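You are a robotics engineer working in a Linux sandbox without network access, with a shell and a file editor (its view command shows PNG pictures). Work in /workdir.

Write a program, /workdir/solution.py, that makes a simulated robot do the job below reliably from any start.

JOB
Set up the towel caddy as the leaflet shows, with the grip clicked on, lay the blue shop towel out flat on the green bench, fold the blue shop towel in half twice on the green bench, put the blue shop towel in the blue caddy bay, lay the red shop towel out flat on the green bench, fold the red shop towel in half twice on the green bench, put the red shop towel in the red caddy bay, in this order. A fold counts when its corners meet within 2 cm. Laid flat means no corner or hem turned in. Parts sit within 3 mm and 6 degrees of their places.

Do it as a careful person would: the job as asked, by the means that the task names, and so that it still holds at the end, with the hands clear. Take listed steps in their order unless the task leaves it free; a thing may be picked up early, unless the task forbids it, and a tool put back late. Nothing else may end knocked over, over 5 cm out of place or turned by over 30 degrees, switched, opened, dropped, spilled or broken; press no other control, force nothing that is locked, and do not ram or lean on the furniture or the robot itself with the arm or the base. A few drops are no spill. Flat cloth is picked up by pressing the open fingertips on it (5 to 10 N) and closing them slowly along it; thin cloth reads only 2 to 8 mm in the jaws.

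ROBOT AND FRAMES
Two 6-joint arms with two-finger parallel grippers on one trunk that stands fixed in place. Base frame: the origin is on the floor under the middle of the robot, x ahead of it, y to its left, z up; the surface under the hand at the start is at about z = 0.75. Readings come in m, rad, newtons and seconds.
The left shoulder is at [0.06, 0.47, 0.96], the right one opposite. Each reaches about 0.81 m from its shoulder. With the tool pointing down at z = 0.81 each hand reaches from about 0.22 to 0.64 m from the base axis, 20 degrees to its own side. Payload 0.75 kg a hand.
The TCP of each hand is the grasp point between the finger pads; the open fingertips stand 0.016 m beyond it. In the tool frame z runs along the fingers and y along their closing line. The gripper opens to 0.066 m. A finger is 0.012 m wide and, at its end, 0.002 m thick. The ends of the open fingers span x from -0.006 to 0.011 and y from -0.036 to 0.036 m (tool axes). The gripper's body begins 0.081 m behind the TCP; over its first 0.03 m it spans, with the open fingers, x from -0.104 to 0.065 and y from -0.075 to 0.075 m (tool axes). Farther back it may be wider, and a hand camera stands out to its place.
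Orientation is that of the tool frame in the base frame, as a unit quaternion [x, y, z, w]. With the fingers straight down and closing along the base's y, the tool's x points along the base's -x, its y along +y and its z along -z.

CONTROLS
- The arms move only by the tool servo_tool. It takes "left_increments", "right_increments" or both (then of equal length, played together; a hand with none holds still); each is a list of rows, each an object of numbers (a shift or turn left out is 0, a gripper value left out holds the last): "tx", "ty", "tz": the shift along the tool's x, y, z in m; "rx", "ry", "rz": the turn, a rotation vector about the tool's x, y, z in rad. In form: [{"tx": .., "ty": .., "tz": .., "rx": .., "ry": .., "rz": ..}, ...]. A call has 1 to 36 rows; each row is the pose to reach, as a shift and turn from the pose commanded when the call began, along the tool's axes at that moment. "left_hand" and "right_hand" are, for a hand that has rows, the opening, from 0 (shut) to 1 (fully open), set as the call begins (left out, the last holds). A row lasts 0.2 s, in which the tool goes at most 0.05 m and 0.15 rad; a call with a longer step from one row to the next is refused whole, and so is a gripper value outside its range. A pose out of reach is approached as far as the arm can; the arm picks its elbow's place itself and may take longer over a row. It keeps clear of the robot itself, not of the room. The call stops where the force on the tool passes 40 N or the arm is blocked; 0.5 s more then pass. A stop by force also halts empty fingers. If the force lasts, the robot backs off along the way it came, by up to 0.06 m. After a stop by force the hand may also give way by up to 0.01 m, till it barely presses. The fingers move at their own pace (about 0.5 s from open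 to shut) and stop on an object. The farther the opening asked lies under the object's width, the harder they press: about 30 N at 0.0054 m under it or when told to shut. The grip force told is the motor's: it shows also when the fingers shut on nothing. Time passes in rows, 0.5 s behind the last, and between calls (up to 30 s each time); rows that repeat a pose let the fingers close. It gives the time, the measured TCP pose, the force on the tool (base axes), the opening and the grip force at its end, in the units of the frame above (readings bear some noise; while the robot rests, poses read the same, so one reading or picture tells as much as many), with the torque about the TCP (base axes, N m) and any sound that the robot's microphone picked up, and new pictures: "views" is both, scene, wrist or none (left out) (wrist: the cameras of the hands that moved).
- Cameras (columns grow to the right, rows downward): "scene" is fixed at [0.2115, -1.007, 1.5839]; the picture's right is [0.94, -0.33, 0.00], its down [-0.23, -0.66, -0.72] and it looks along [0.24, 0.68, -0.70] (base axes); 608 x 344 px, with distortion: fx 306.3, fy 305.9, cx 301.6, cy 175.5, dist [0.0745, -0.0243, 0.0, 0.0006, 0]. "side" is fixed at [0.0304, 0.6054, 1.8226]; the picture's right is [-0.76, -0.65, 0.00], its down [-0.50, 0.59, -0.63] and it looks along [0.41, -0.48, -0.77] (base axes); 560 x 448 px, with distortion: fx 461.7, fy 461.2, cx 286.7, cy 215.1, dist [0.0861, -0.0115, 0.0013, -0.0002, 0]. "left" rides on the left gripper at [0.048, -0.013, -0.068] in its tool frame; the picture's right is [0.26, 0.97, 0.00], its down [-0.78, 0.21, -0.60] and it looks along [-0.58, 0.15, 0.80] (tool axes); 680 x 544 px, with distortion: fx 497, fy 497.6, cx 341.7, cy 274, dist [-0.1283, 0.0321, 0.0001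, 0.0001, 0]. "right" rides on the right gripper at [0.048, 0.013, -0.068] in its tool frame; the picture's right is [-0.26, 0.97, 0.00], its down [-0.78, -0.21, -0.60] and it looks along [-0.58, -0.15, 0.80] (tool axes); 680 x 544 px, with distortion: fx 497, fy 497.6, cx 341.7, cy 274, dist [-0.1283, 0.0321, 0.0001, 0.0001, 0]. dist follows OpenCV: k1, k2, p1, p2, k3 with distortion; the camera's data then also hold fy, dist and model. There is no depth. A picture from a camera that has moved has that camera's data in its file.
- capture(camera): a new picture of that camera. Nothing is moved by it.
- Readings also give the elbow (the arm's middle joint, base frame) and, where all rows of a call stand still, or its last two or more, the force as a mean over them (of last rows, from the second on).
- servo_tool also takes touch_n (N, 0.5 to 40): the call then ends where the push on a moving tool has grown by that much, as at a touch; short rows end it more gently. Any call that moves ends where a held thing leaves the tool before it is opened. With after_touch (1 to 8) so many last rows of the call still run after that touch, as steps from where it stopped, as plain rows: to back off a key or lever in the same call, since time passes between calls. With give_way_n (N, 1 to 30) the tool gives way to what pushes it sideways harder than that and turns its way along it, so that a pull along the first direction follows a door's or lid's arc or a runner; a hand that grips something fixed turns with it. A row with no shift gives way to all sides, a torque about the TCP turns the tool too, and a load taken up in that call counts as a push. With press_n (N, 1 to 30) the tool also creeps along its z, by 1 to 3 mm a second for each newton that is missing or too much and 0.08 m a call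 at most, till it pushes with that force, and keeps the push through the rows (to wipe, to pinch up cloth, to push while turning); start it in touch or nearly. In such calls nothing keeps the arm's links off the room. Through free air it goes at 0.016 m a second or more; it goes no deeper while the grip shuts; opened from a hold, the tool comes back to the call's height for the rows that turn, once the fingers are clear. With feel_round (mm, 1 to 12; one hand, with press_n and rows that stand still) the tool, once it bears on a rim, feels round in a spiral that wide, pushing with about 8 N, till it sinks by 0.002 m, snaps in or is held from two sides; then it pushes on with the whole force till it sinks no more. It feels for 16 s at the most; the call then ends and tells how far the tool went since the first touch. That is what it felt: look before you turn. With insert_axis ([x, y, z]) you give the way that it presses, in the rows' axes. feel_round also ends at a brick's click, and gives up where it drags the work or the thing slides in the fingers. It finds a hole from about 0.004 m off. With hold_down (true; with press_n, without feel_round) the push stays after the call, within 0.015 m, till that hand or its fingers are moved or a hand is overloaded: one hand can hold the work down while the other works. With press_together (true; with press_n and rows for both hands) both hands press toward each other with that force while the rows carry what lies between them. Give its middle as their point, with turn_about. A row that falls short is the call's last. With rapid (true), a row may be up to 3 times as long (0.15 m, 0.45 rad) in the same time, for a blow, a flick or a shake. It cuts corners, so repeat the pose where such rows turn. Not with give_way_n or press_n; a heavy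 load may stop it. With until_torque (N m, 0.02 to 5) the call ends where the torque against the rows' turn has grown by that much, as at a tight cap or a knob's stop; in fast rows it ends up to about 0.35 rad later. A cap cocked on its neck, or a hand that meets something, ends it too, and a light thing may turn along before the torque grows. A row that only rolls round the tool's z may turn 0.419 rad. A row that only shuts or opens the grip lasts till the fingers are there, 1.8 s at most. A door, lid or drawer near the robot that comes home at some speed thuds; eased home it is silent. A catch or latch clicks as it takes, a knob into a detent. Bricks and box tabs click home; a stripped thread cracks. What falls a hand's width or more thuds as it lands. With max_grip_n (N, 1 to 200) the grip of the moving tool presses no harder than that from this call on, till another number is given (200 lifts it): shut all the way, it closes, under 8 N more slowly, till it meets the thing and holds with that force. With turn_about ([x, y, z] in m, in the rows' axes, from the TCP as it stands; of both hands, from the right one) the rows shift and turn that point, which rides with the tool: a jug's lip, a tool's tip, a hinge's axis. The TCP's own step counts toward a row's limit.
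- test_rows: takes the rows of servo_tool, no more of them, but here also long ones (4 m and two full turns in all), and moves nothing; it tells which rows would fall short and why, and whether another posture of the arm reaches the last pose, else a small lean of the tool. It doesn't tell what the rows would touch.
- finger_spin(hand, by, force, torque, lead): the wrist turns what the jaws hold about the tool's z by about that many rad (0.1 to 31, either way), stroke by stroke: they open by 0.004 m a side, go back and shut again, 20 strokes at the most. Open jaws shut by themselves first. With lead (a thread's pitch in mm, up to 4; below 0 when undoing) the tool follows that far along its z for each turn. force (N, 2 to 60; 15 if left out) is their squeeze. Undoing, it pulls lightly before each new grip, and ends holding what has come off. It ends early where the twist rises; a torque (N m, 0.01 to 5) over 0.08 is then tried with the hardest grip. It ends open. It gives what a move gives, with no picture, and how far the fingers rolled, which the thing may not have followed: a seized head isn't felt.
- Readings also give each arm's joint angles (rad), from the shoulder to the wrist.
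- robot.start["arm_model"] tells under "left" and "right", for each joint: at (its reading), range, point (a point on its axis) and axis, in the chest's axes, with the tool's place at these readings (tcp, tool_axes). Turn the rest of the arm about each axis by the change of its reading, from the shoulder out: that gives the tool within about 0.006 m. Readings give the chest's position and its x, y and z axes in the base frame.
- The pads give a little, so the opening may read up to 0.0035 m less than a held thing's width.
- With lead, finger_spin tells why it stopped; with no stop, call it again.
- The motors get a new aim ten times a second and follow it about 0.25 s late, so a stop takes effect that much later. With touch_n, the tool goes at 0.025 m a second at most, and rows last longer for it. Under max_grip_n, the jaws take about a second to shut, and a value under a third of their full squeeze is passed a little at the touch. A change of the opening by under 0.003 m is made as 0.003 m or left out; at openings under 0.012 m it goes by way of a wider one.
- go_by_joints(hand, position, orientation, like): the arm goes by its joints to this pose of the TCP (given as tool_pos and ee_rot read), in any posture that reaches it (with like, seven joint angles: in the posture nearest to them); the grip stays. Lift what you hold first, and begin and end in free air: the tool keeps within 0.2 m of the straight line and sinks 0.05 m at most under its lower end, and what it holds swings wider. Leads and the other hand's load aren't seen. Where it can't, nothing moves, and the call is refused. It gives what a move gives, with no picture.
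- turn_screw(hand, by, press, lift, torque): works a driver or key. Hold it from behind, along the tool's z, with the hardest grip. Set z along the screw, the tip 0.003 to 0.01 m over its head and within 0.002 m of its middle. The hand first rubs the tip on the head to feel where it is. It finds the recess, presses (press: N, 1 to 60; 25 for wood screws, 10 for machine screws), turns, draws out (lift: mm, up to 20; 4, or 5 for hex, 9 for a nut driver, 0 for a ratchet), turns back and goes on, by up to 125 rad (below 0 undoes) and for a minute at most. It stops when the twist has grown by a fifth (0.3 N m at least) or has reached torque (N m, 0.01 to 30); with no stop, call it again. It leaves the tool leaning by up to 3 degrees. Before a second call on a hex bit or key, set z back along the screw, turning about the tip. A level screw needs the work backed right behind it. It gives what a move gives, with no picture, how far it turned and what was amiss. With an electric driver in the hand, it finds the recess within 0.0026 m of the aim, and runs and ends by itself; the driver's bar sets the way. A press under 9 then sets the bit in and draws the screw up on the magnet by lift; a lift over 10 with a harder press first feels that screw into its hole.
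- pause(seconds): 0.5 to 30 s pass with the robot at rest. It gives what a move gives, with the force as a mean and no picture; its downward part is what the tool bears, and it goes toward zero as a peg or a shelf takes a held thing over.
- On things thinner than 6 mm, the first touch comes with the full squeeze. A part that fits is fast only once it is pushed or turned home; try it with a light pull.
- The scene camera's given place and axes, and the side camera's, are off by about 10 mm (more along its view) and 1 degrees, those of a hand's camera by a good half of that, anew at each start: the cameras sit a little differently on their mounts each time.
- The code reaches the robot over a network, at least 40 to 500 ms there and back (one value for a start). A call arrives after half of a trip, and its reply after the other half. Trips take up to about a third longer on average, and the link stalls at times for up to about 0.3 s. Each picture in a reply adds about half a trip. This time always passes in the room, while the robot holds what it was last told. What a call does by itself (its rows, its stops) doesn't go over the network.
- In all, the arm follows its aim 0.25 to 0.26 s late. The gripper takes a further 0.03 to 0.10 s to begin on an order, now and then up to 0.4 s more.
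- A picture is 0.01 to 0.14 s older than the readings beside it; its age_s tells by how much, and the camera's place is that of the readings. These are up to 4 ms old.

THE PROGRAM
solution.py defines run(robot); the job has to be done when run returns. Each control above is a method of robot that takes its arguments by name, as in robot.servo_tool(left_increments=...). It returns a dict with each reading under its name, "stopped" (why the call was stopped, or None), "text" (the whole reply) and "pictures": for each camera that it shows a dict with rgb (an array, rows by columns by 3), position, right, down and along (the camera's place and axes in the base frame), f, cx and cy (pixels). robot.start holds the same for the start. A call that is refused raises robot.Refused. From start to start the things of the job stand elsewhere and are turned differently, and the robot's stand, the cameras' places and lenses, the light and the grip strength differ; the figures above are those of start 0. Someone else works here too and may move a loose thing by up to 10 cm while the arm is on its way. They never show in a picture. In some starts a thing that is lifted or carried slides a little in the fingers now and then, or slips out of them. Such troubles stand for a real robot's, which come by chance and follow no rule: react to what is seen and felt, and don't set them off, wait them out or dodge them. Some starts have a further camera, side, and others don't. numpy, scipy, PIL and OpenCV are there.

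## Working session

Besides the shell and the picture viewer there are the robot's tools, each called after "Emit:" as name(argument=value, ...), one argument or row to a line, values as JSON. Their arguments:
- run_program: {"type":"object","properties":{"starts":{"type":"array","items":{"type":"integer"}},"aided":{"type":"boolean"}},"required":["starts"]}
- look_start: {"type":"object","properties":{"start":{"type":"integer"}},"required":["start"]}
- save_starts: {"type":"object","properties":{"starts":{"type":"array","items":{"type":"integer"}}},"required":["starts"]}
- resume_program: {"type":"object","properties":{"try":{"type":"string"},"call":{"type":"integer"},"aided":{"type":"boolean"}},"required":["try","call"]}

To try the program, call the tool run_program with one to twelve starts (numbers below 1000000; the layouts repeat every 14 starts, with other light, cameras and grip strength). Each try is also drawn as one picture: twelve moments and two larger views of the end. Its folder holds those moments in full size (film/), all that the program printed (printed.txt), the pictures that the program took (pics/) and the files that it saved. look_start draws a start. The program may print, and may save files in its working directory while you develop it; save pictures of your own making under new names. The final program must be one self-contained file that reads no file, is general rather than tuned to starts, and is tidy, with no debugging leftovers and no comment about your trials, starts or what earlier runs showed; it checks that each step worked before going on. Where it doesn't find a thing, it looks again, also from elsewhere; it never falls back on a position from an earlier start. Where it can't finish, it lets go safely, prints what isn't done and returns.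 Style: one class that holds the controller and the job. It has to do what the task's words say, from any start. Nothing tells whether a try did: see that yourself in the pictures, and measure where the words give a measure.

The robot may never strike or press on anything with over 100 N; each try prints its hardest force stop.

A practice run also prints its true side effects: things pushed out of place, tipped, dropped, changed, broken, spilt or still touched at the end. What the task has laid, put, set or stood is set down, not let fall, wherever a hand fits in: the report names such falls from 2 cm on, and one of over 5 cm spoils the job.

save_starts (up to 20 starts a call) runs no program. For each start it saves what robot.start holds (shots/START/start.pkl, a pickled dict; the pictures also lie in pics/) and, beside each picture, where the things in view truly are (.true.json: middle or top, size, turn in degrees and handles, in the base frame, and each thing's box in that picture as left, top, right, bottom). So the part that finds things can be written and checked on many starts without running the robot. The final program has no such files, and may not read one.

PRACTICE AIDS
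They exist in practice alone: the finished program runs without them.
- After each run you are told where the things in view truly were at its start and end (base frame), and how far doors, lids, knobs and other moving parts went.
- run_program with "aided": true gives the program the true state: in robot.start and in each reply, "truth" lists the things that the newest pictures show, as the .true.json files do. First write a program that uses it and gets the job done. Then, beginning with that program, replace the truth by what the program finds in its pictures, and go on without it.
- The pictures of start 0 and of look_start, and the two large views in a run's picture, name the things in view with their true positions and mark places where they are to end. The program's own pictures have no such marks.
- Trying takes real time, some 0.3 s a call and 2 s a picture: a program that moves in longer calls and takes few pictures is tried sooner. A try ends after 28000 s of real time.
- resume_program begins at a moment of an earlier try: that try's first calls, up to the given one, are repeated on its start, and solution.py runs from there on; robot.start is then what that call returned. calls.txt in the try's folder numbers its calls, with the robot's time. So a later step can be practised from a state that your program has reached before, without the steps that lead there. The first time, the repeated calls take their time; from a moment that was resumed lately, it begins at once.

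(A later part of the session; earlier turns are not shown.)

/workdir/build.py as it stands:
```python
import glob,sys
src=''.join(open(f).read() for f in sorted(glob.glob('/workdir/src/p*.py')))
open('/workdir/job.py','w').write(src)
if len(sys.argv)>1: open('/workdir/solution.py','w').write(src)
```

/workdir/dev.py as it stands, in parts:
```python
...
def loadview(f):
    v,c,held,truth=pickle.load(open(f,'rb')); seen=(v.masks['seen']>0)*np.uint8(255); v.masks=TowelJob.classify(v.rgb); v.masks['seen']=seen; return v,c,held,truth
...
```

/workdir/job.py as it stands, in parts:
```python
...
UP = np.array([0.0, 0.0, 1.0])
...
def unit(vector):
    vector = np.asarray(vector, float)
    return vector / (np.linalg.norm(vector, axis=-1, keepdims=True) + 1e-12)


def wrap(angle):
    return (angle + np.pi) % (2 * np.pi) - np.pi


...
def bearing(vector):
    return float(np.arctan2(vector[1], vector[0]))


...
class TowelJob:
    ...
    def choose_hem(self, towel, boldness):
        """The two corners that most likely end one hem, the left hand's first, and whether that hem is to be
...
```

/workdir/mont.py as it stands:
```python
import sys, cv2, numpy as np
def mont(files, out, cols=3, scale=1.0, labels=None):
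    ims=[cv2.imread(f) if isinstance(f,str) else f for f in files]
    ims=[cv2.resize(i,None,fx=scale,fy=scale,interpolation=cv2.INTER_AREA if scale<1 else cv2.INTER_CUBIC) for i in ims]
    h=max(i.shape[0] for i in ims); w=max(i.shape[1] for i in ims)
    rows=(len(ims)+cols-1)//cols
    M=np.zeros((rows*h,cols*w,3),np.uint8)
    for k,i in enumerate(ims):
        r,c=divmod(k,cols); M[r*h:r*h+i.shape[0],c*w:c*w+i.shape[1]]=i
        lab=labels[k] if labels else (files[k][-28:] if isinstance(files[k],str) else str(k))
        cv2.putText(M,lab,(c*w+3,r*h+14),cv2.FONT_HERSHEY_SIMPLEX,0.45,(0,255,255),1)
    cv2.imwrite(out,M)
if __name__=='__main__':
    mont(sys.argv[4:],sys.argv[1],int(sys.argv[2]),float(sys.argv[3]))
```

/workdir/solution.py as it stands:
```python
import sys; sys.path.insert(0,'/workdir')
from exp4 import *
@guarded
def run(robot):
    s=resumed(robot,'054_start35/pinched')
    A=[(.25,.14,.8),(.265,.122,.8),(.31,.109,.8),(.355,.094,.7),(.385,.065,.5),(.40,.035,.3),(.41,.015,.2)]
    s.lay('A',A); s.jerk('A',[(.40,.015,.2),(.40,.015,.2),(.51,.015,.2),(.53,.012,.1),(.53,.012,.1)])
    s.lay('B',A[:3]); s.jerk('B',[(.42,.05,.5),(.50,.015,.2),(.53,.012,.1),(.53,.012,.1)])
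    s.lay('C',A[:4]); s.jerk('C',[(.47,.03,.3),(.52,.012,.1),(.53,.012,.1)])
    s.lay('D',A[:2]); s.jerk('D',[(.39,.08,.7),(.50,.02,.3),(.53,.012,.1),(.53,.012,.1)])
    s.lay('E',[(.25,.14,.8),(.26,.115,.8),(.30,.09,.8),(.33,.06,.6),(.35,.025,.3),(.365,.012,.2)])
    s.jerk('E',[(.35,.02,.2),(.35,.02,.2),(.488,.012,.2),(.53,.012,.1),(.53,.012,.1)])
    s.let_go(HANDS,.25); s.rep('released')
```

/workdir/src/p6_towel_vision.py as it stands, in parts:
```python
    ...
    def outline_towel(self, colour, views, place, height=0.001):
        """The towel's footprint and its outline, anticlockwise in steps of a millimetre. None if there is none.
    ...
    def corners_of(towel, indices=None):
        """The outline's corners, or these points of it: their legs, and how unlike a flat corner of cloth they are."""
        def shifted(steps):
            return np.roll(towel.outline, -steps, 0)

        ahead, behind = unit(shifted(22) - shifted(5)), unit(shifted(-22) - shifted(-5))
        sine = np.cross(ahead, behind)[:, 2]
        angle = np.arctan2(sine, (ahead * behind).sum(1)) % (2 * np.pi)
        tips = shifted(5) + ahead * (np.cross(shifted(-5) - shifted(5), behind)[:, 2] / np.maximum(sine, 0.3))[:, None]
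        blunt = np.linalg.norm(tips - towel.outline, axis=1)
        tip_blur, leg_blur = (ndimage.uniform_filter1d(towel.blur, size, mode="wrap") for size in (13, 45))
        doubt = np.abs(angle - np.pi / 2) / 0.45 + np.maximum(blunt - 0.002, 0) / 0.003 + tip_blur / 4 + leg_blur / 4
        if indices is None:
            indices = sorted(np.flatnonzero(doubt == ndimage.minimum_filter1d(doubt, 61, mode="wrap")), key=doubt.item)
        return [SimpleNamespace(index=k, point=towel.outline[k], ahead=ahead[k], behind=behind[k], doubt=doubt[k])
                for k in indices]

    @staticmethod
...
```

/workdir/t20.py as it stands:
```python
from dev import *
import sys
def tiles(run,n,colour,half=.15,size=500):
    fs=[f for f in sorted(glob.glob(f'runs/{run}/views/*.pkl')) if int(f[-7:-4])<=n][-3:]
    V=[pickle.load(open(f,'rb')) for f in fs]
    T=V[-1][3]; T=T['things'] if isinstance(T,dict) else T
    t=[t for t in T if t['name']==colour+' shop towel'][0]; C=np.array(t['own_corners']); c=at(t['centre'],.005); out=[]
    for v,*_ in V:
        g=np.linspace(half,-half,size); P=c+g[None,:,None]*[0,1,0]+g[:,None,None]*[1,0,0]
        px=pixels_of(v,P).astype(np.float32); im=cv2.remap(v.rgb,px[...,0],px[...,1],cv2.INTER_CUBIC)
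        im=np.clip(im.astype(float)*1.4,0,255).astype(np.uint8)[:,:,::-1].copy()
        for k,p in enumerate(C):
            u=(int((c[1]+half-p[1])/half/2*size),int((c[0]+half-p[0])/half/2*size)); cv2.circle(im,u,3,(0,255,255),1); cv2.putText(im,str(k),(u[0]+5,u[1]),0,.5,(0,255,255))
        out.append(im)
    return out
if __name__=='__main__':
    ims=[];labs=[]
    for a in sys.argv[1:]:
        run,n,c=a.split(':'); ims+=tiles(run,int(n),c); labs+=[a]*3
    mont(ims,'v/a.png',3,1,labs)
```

View /workdir/v/a.png

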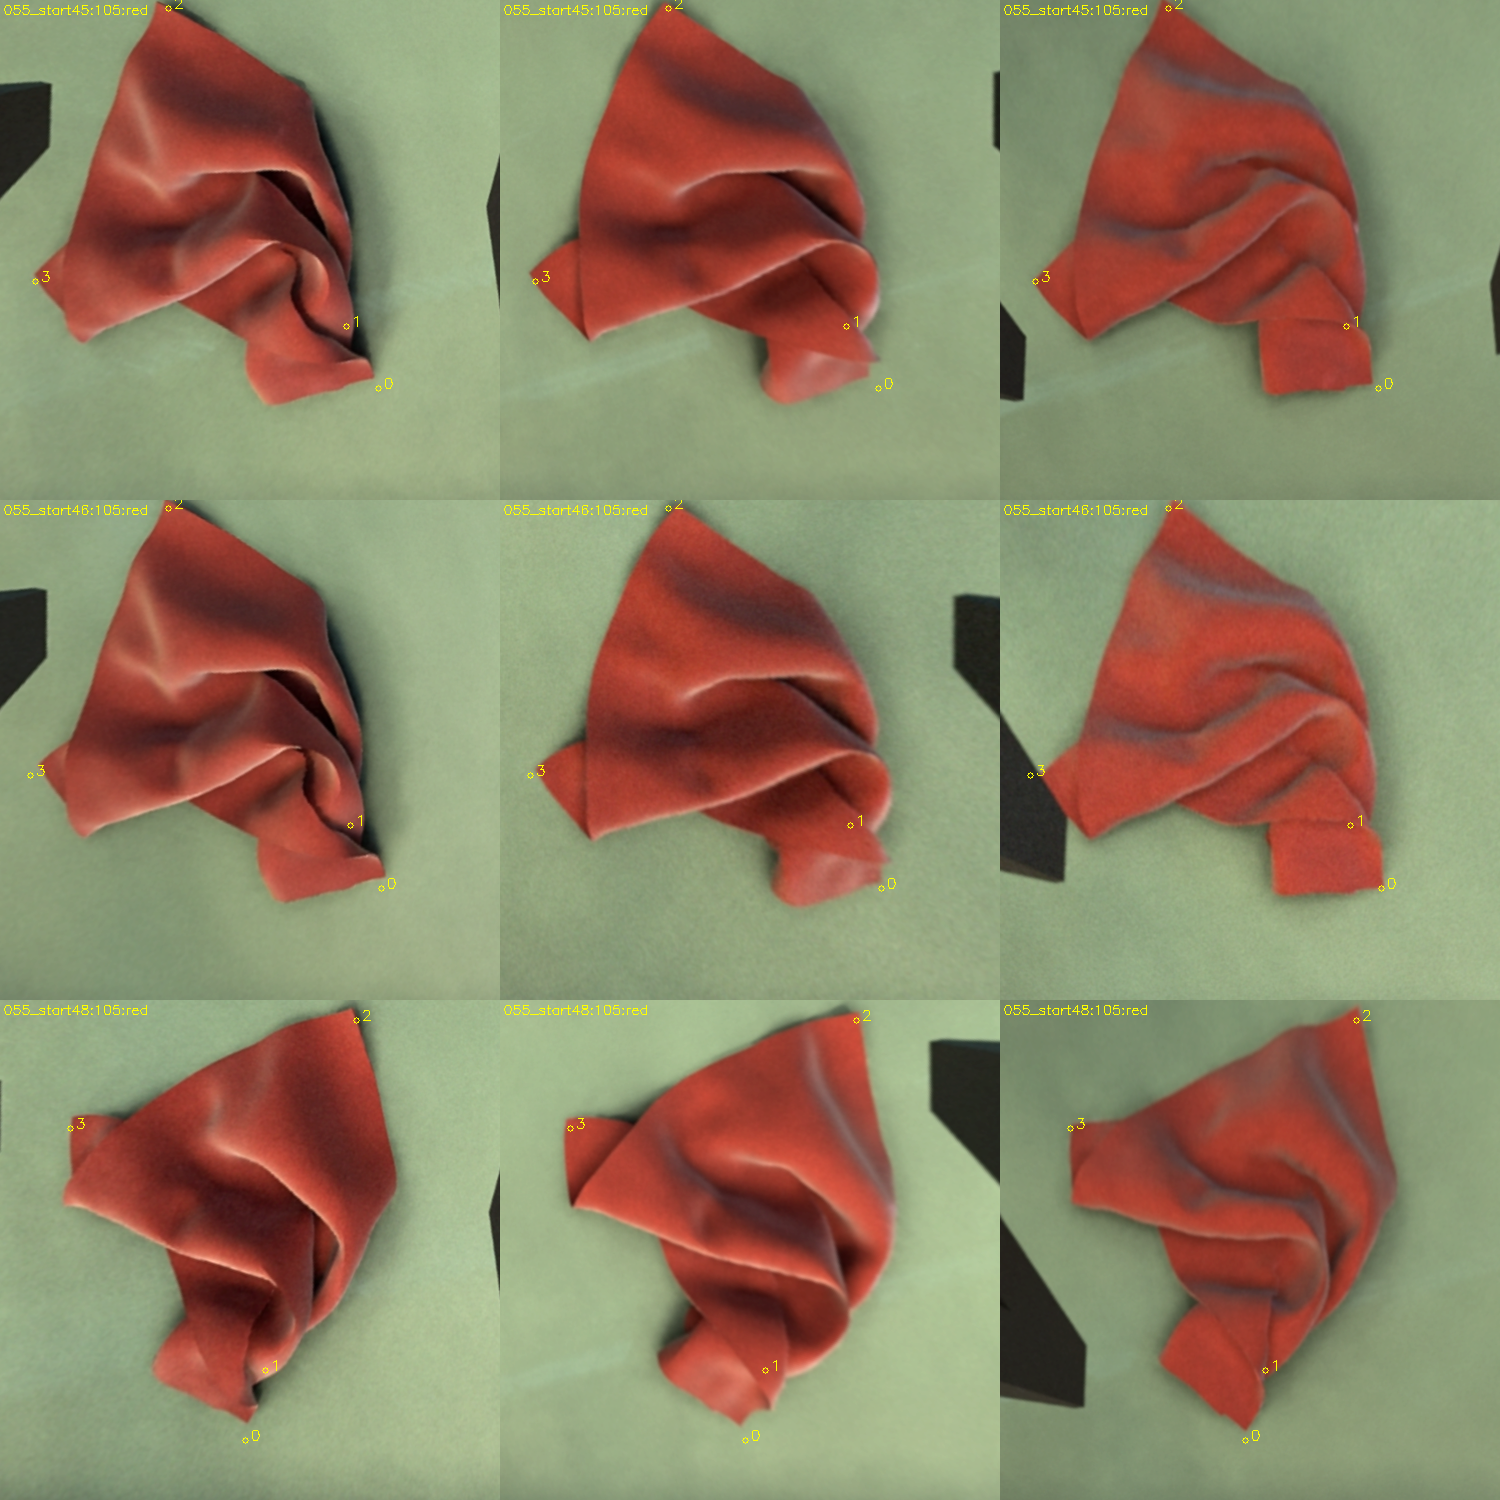

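```bash
cd /workdir; for k in 49 50 51 52; do echo "== $k"; grep -E "SEEN|pairs|slide|towed|pinched|TROUBLE|stretched" runs/055_start$k/log.txt | cut -c1-230 | sed -n 1,9p; done; python3 t20.py 055_start49:49:blue 055_start49:63:blue 055_start51:63:blue
```

```text
== 49
[45 100s] SEEN blue area 0.238 sides [214, 70, 230, 46] blur [6.3, 4.5, 6.2, 6.6] doubt [0.5, 0.7, 3.0, 4.1, 4.1] TRUE [[[320, 310, 1], [263, 245, 1], [245, 111, 1], [380, 222, 1]], 0.24, 0.808, 'maxd', 213]
[53 112s] slide left 13 40.1 0.0 0.00203
[63 136s] SEEN blue area 0.267 sides [42, 231, 119, 213] blur [3.2, 6.5, 5.0, 4.2] doubt [0.7, 1.3, 1.9, 3.7, 3.8] TRUE [[[318, 91, 1], [348, -15, 1], [424, -124, 1], [487, 40, 1]], 0.28, 0.792, 'maxd', 240]
[63 136s] pairs [[3.2, [0.49, 0.0344], [0.427, -0.125]], [4.9, [0.316, 0.0867], [0.49, 0.0344]]]
[71 150s] pinched [[[1.6, -0.127, 1.7], 0.0018, 0.55], [[1.7, -4.3, 0.641], 0.0018, 0.3]]
[97 197s] SEEN blue area 0.948 sides [271, 250, 266, 270] blur [1.7, 2.6, 2.0, 2.5] doubt [0.6, 1.1, 2.0, 3.7, 4.0] TRUE [[[288, 147, 1], [292, -126, 1], [544, -145, 5], [557, 125, 12]], 0.96, 0.763, 'maxd', 388]
[119 238s] SEEN blue area 0.974 sides [275, 265, 267, 271] blur [1.8, 0.7, 1.9, 1.9] doubt [0.4, 0.5, 2.0, 3.3, 3.4] TRUE [[[286, 146, 1], [282, -131, 2], [549, -144, 6], [556, 127, 13]], 0.98, 0.763, 'maxd', 392]
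[141 279s] SEEN blue area 0.971 sides [275, 266, 273, 273] blur [1.7, 0.6, 2.1, 1.6] doubt [0.5, 0.7, 1.3, 2.8, 3.3] TRUE [[[287, 147, 1], [283, -130, 2], [551, -142, 3], [559, 132, 7]], 0.98, 0.759, 'maxd', 391]
[149 298s] pinched [[[-0.574, -0.453, 1.1], 0.002, 0.35], [[-0.197, 0.115, 1.8], 0.0032, 0.35]]
== 50
[45 80s] SEEN blue area 0.238 sides [213, 70, 230, 48] blur [6.9, 5.1, 6.7, 5.7] doubt [0.9, 0.9, 2.9, 3.5, 3.9] TRUE [[[320, 310, 1], [263, 245, 1], [245, 111, 1], [380, 222, 1]], 0.24, 0.808, 'maxd', 213]
[53 89s] slide left 13 40.1 0.0 0.00261
[63 107s] SEEN blue area 0.269 sides [43, 229, 120, 217] blur [8.6, 5.7, 5.2, 4.1] doubt [1.0, 1.3, 2.5, 3.1, 4.4] TRUE [[[324, 83, 1], [355, -21, 1], [435, -127, 1], [496, 39, 1]], 0.28, 0.793, 'maxd', 238]
[63 107s] pairs [[3.4, [0.491, 0.0377], [0.431, -0.124]], [5.6, [0.305, 0.0854], [0.491, 0.0377]]]
[71 118s] pinched [[[0.368, 0.224, 0.67], 0.0017, 0.4], [[3.1, -3.0, 1.0], 0.0216, 0.45]]
[84 136s] SEEN blue area 0.29 sides [38, 242, 140, 213] blur [9.6, 5.0, 6.3, 2.8] doubt [0.7, 1.7, 2.7, 3.2, 3.2] TRUE [[[324, 82, 1], [355, -21, 1], [436, -127, 4], [500, 48, 8]], 0.3, 0.79, 'maxd', 237]
[84 136s] pairs [[3.7, [0.496, 0.0446], [0.432, -0.123]], [5.6, [0.315, 0.0831], [0.496, 0.0446]]]
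[92 147s] pinched [[[-0.722, -1.5, 0.158], 0.0022, 0.4], [[0.29, -3.6, 0.371], 0.0017, 0.4]]
[115 180s] SEEN blue area 0.949 sides [268, 261, 268, 264] blur [1.8, 1.2, 1.9, 0.5] doubt [0.2, 0.9, 1.5, 2.2, 2.6] TRUE [[[294, 141, 2], [295, -130, 1], [557, -145, 8], [559, 128, 2]], 0.97, 0.762, 'maxd', 389]
== 51
[45 82s] SEEN blue area 0.235 sides [212, 66, 231, 48] blur [6.4, 4.9, 6.6, 5.3] doubt [0.7, 0.8, 2.9, 3.7, 3.8] TRUE [[[320, 310, 1], [263, 245, 1], [245, 111, 1], [380, 222, 1]], 0.24, 0.808, 'maxd', 213]
[53 91s] slide left 13 0.0 0.0 0.00207
[63 111s] SEEN blue area 0.275 sides [46, 256, 103, 207] blur [0.6, 4.2, 4.0, 3.9] doubt [0.8, 1.4, 1.9, 2.6, 3.4] TRUE [[[358, 148, 1], [364, 20, 2], [346, -113, 1], [493, -15, 1]], 0.29, 0.792, 'maxd', 261]
[63 111s] pairs [[3.5, [0.36, 0.148], [0.351, -0.109]], [4.0, [0.492, -0.0111], [0.351, -0.109]], [4.4, [0.36, 0.148], [0.492, -0.0111]]]
[71 126s] pinched [[[-2.9, 0.14, -1.8], 0.0022, 0.2], [[2.5, -1.6, 2.0], 0.0022, 0.2]]
[88 154s] SEEN blue area 0.395 sides [275, 171, 91, 253] blur [9.5, 2.7, 3.9, 4.1] doubt [1.8, 3.2, 3.5, 3.7, 3.9] TRUE [[[266, 121, 8], [343, -38, 1], [263, -157, 1], [472, -31, 1]], 0.41, 0.785, 'maxd', 278]
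[88 154s] pairs []
[95 166s] towed [[[-2.7, 1.6, 2.0], [522.4, -15.0, 751.7]]]
[104 181s] SEEN blue area 0.518 sides [278, 52, 264, 266] blur [5.2, 4.1, 3.6, 0.4] doubt [1.3, 1.3, 1.7, 1.7, 3.1] TRUE [[[307, 138, 1], [344, -38, 1], [309, -184, 1], [527, -23, 1]], 0.53, 0.791, 'maxd', 322]
== 52
[77 133s] SEEN blue area 0.237 sides [213, 69, 228, 48] blur [6.2, 3.6, 5.8, 5.2] doubt [0.6, 1.0, 2.7, 3.2, 3.6] TRUE [[[320, 310, 1], [263, 245, 1], [245, 111, 1], [380, 222, 1]], 0.24, 0.808, 'maxd', 213]
[86 147s] SEEN blue area 0.237 sides [213, 68, 230, 48] blur [6.7, 4.3, 6.1, 5.5] doubt [0.8, 0.9, 2.8, 3.4, 3.5] TRUE [[[320, 310, 1], [263, 245, 1], [245, 111, 1], [380, 222, 1]], 0.24, 0.808, 'maxd', 213]
[95 162s] SEEN blue area 0.237 sides [214, 66, 231, 47] blur [6.7, 4.5, 6.2, 5.4] doubt [0.9, 1.0, 2.8, 3.3, 3.9] TRUE [[[320, 310, 1], [263, 245, 1], [245, 111, 1], [380, 222, 1]], 0.24, 0.808, 'maxd', 213]
[104 176s] SEEN blue area 0.238 sides [214, 68, 230, 46] blur [6.2, 4.3, 5.8, 5.7] doubt [0.6, 0.6, 2.7, 3.2, 3.7] TRUE [[[320, 310, 1], [263, 245, 1], [245, 111, 1], [380, 222, 1]], 0.24, 0.808, 'maxd', 213]
[113 191s] SEEN blue area 0.238 sides [212, 69, 229, 49] blur [6.1, 4.6, 5.9, 5.3] doubt [0.5, 1.0, 2.9, 3.2, 3.6] TRUE [[[320, 310, 1], [263, 245, 1], [245, 111, 1], [380, 222, 1]], 0.24, 0.808, 'maxd', 213]
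[121 200s] slide left 13 0.0 0.0 0.00285
[131 219s] SEEN blue area 0.263 sides [240, 63, 232, 29] blur [4.6, 3.1, 5.0, 4.1] doubt [1.3, 2.0, 2.6, 3.2, 3.5] TRUE [[[412, 117, 1], [369, 25, 2], [349, -107, 1], [496, -13, 1]], 0.27, 0.788, 'maxd', 233]
[131 219s] pairs [[4.4, [0.493, -0.0163], [0.351, -0.108]], [5.4, [0.388, 0.132], [0.351, -0.108]], [6.1, [0.388, 0.132], [0.493, -0.0163]]]
[139 232s] towed [[[-2.3, -0.166, -0.625], [492.3, 107.6, 751.2]], [[-3.1, 3.4, 1.6], [492.5, -137.7, 751.2]]]
```

View /workdir/v/a.png

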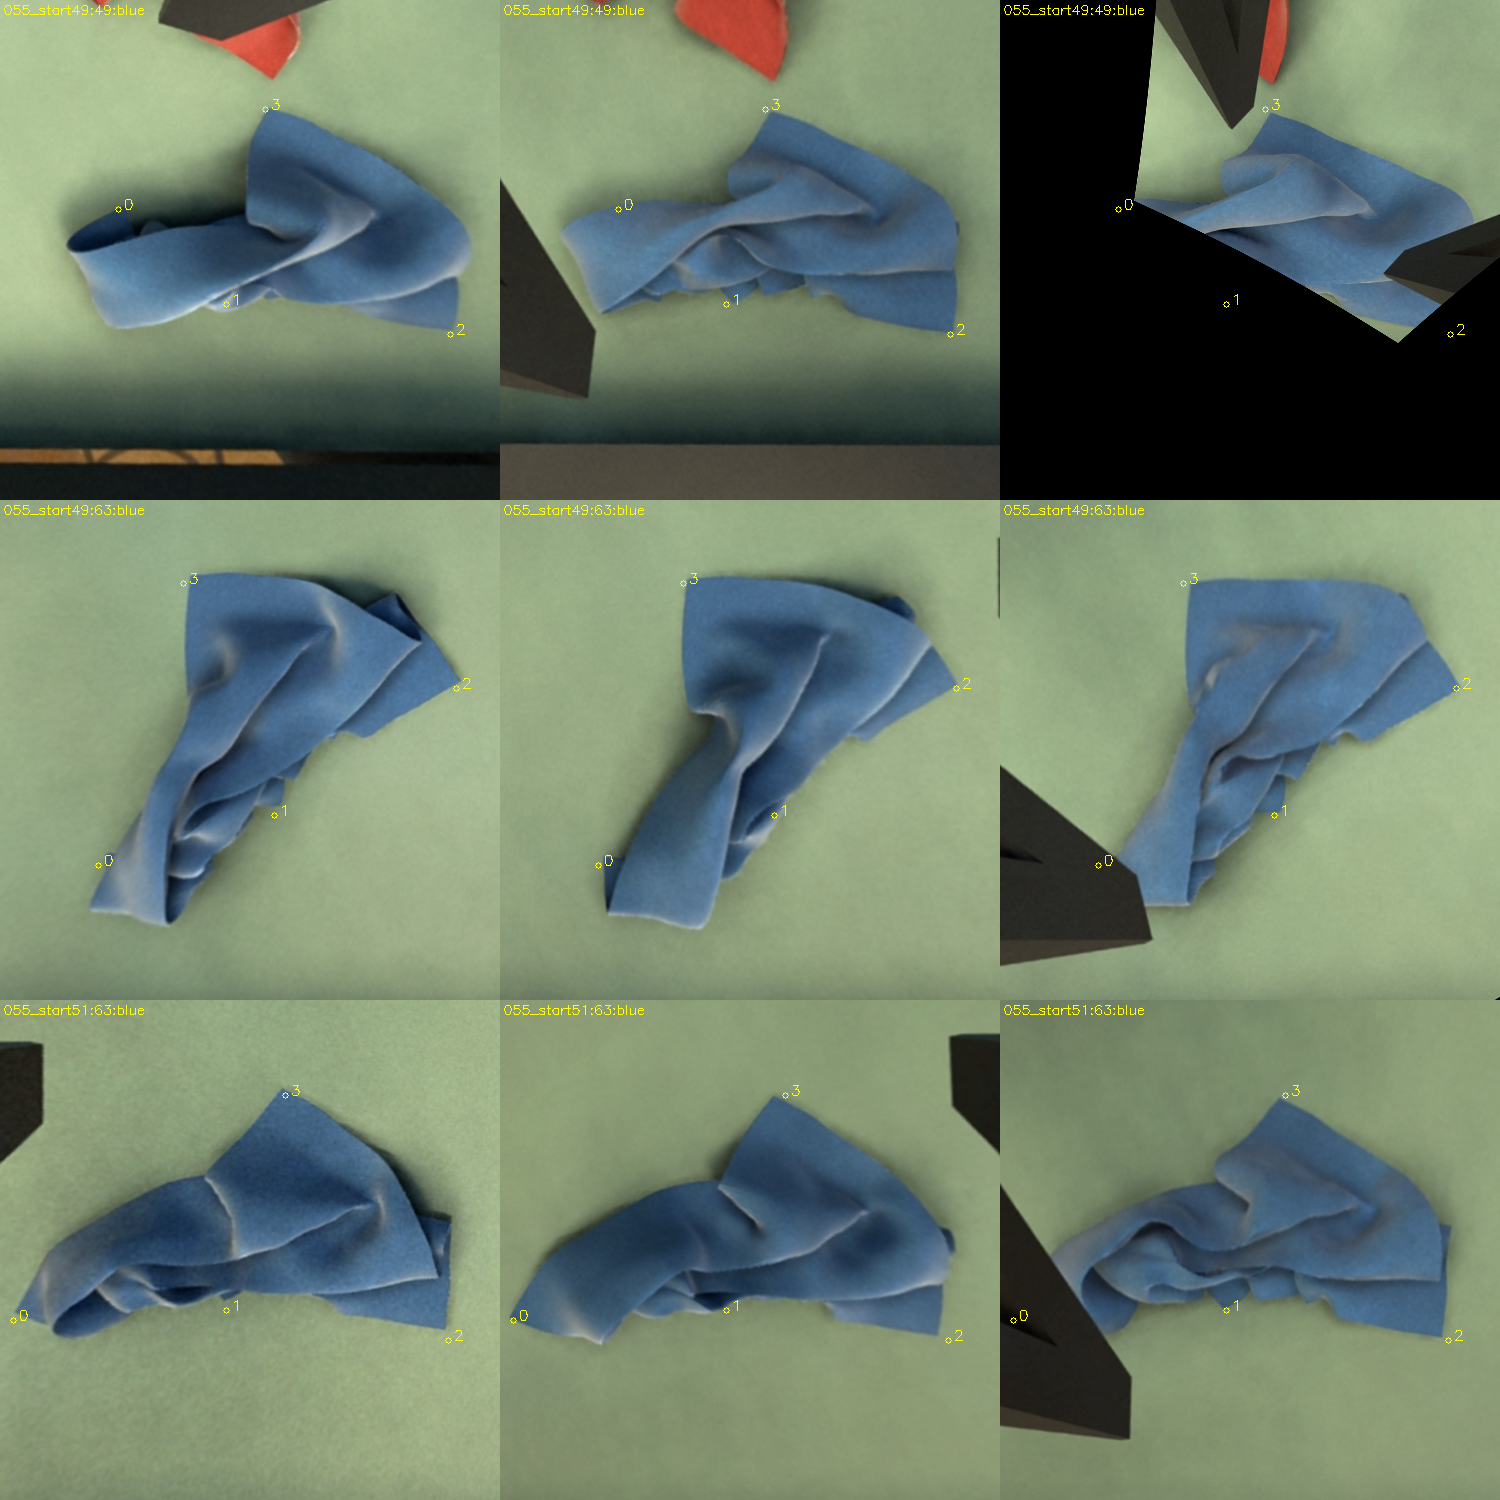

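```bash
cd /workdir; grep -E "unmoved|TEXT|TROUBLE" runs/055_start52/log.txt | cut -c1-200 | head -12; grep -E "TEXT" runs/055_start50/log.txt | cut -c1-200 | head; 
python3 - <<'E'
import re
f='src/p6_towel_vision.py'; s=open(f).read()
old='''        return [SimpleNamespace(index=k, point=towel.outline[k], ahead=ahead[k], behind=behind[k], doubt=doubt[k])
                for k in indices]
'''
new='''        return [SimpleNamespace(index=k, point=towel.outline[k], ahead=ahead[k], behind=behind[k], doubt=doubt[k],
                                covered={1: covered(k, 1, ahead[k]), -1: covered(k, -1, behind[k])}) for k in indices]
'''
assert old in s
s=s.replace(old,new)
old='''        ahead, behind = unit(shifted(22)'''
new='''        def covered(k, side, leg):
            """Whether this leg soon runs under another layer."""
            run = towel.outline[(k + side * np.arange(15, 56)) % len(towel.blur)]
            return ((run - run[0]) @ np.cross(leg, side * UP)).max() > 0.007

        ahead, behind = unit(shifted(22)'''
s=s.replace(old,new)
open(f,'w').write(s)
E
python3 build.py
cat > t36.py <<'E'
# offline: hem choice on saved views
from dev import *
import sys
class T(TowelJob):
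    def log(s,*a): pass
def load(run,n,colour):
    fs=[f for f in sorted(glob.glob(f'runs/{run}/views/*.pkl')) if int(f[-7:-4])<=n][-3:]
    L=[loadview(f) for f in fs]; V=[l[0] for l in L]; Tr=L[-1][3]; Tr=Tr['things'] if isinstance(Tr,dict) else Tr
    t=[t for t in Tr if t['name']==colour+' shop towel'][0]
    s=T.__new__(T); s.chance=np.random.default_rng(0)
    return s,s.outline_towel(colour,V,np.array(t['centre'])),np.array(t['own_corners'])
def name(c,C):
    d=np.linalg.norm(C[:,:2]-c.point[:2],axis=1); return str(d.argmin()) if d.min()<.02 else '?'
if __name__=='__main__':
  for a in sys.argv[1:]:
    run,n,c=a.split(':'); s,t,C=load(run,int(n),c)
    cs=s.corners_of(t)[:5]; h=s.choose_hem(t,0)
    print(a,[(name(k,C),round(float(k.doubt),1),int(k.covered[1]),int(k.covered[-1])) for k in cs],h and ([name(k,C) for k in h[0]],h[1],round(float(wrap(-np.pi/2-bearing(h[0][1].point-h[0][0].point))),2)))
E
python3 t36.py 055_start{44,45,46,48}:{87,105}:red 055_start{49,50,51}:{45,63}:blue 055_start52:{77,131}:blue
```

```text
[80 137s] unmoved 5229 0.0 40 0.875
[89 151s] unmoved 5214 0.0 21 0.571
[98 166s] unmoved 5173 0.0 37 0.568
[107 180s] unmoved 5182 0.0 20 0.4
[116 195s] unmoved 5188 0.0 42 0.333
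[135 226s] unmoved 2024 0.0 3439 0.0
[136 226s] unmoved 1971 0.0 3281 0.0
[153 253s] unmoved 2002 0.0 3421 0.0
[154 253s] unmoved 2119 0.0 3194 0.0
[71] TEXT ['stopped in row 1 (right hand): the force on the tool passed its limit at 40 N (the readings are from after the stop); the commanded pose is now the measured one']
055_start44:87:red [('3', 0.2, 0, 0), ('?', 1.5, 0, 1), ('0', 1.5, 0, 0), ('?', 1.6, 0, 0), ('2', 2.6, 0, 0)] (['3', '0'], -1, 0.4)
055_start44:105:red [('3', 0.5, 0, 1), ('0', 0.6, 0, 0), ('?', 1.6, 0, 0), ('?', 2.5, 0, 1), ('2', 2.5, 0, 0)] (['3', '0'], -1, 0.33)
055_start45:87:red [('3', 0.3, 0, 0), ('?', 1.0, 0, 0), ('0', 1.1, 0, 0), ('?', 1.2, 0, 1), ('?', 2.5, 0, 0)] (['3', '0'], -1, 0.38)
055_start45:105:red [('3', 0.3, 0, 1), ('0', 0.7, 0, 0), ('?', 1.6, 0, 0), ('2', 2.0, 0, 0), ('?', 2.3, 0, 0)] (['3', '0'], -1, 0.3)
055_start46:87:red [('3', 0.3, 0, 0), ('?', 1.1, 0, 0), ('?', 1.1, 0, 1), ('0', 1.4, 0, 0), ('?', 2.6, 0, 0)] (['3', '0'], -1, 0.39)
055_start46:105:red [('3', 0.7, 0, 1), ('0', 0.8, 0, 0), ('?', 1.6, 0, 0), ('?', 2.2, 0, 0), ('2', 2.5, 0, 0)] (['3', '0'], -1, 0.31)
055_start48:87:red [('0', 0.4, 0, 0), ('3', 0.5, 0, 0), ('?', 1.1, 0, 1), ('?', 1.2, 0, 0), ('?', 2.5, 0, 0)] (['3', '0'], -1, 0.39)
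055_start48:105:red [('3', 0.2, 0, 1), ('0', 0.8, 0, 0), ('?', 1.8, 0, 0), ('2', 2.2, 0, 0), ('?', 2.4, 0, 0)] (['3', '0'], -1, 1.06)
055_start49:45:blue [('3', 0.6, 0, 0), ('2', 0.7, 0, 0), ('?', 2.9, 0, 0), ('?', 3.9, 0, 0), ('?', 3.9, 0, 0)] (['3', '2'], 1, 0.88)
055_start49:63:blue [('2', 0.9, 0, 0), ('3', 1.3, 0, 0), ('0', 1.9, 0, 1), ('?', 3.8, 0, 1), ('?', 3.8, 1, 0)] (['3', '2'], 1, 0.37)
055_start50:45:blue [('2', 0.9, 0, 0), ('3', 0.9, 0, 0), ('?', 3.1, 0, 0), ('?', 3.4, 0, 1), ('?', 3.9, 0, 0)] (['3', '2'], 1, 0.88)
055_start50:63:blue [('2', 1.0, 0, 0), ('3', 1.3, 0, 0), ('0', 2.6, 0, 1), ('?', 3.2, 0, 1), ('?', 4.4, 1, 0)] (['3', '2'], 1, 0.36)
055_start51:45:blue [('2', 0.8, 0, 0), ('3', 0.8, 0, 0), ('?', 2.8, 0, 0), ('?', 3.7, 0, 0), ('0', 3.9, 0, 1)] (['3', '2'], 1, 0.88)
055_start51:63:blue [('2', 0.8, 0, 0), ('0', 1.6, 0, 0), ('3', 1.8, 0, 0), ('?', 3.5, 0, 0), ('?', 3.9, 0, 1)] (['0', '2'], -1, 0.03)
055_start52:77:blue [('2', 0.5, 0, 0), ('3', 1.0, 0, 0), ('?', 2.8, 0, 0), ('?', 3.2, 0, 0), ('?', 3.5, 0, 0)] (['3', '2'], 1, 0.88)
055_start52:131:blue [('2', 1.3, 0, 0), ('3', 2.0, 0, 0), ('?', 2.3, 0, 0), ('?', 3.1, 0, 1), ('?', 3.4, 0, 0)] (['3', '2'], 1, 1.0)
```

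```bash
cd /workdir; python3 t20.py 055_start45:73:red 055_start45:87:red
```

```text
(no output)
```

View /workdir/v/a.png

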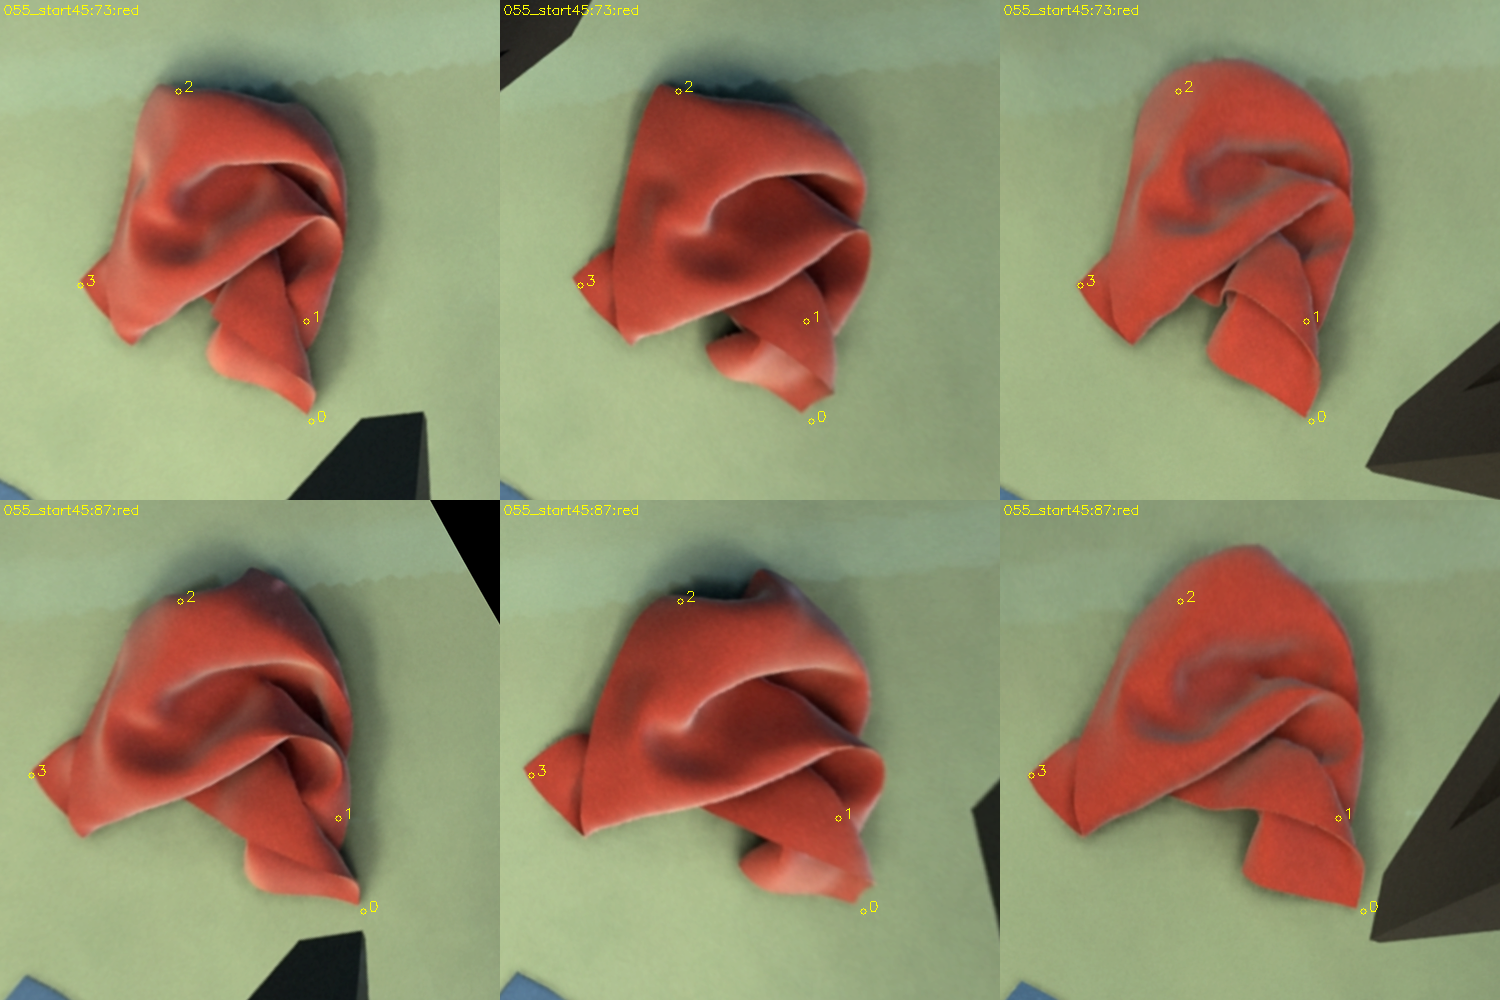

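```bash
cd /workdir; cat > t37.py <<'E'
from t36 import *
for a in sys.argv[1:]:
    run,n,c=a.split(':'); s,t,C=load(run,int(n),c); out=[]
    for k in s.corners_of(t)[:4]:
        if name(k,C)=='?': continue
        for side,leg in ((1,k.ahead),(-1,k.behind)):
            run_=t.outline[(k.index+side*np.arange(15,80))%len(t.blur)]; d=((run_-run_[0])@np.cross(leg,side*UP))*1000
            out.append(f"{name(k,C)}{'+' if side>0 else '-'}"+str([int(round(d[:m-15].max())) for m in (45,55,65,75)]).replace(' ',''))
    print(a[9:],' '.join(out))
E
python3 t37.py 055_start{44,45,48}:{73,87,105}:red 055_start{49,50,51}:63:blue
```

```text
44:73:red 3+[0,0,0,0] 3-[5,11,17,24] 2+[0,0,0,0] 2-[0,0,0,0] 0+[0,0,0,0] 0-[4,4,4,4]
44:87:red 3+[0,0,0,0] 3-[0,3,4,6] 0+[0,0,0,0] 0-[0,0,0,0]
44:105:red 3+[0,0,0,0] 3-[9,15,22,28] 0+[0,0,0,0] 0-[2,3,3,3]
45:73:red 3+[0,0,0,0] 3-[6,12,18,24] 2+[0,0,0,0] 2-[0,0,0,0]
45:87:red 3+[0,0,0,0] 3-[0,0,3,8] 0+[0,0,0,0] 0-[1,2,2,2]
45:105:red 3+[0,0,0,0] 3-[7,13,19,25] 0+[0,0,2,2] 0-[0,0,0,0] 2+[1,1,1,1] 2-[0,0,0,0]
48:73:red 3+[0,0,0,0] 3-[8,14,20,27] 2+[0,0,0,0] 2-[0,0,0,0] 0+[0,0,0,0] 0-[4,6,6,6]
48:87:red 0+[0,0,0,0] 0-[1,3,3,3] 3+[0,0,0,0] 3-[0,1,4,9]
48:105:red 3+[0,0,0,0] 3-[7,13,19,25] 0+[2,4,6,9] 0-[1,1,1,1] 2+[0,0,0,0] 2-[0,0,0,0]
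49:63:blue 2+[0,2,2,2] 2-[0,0,0,0] 3+[0,0,0,0] 3-[0,0,0,0] 0+[0,0,0,0] 0-[20,23,28,35]
50:63:blue 2+[0,0,0,0] 2-[0,0,1,1] 3+[0,0,0,0] 3-[0,0,0,0] 0+[0,0,0,0] 0-[5,9,12,16]
51:63:blue 2+[0,0,0,0] 2-[0,0,0,0] 0+[2,2,2,2] 0-[0,0,0,0] 3+[3,4,4,6] 3-[0,0,0,0]
```

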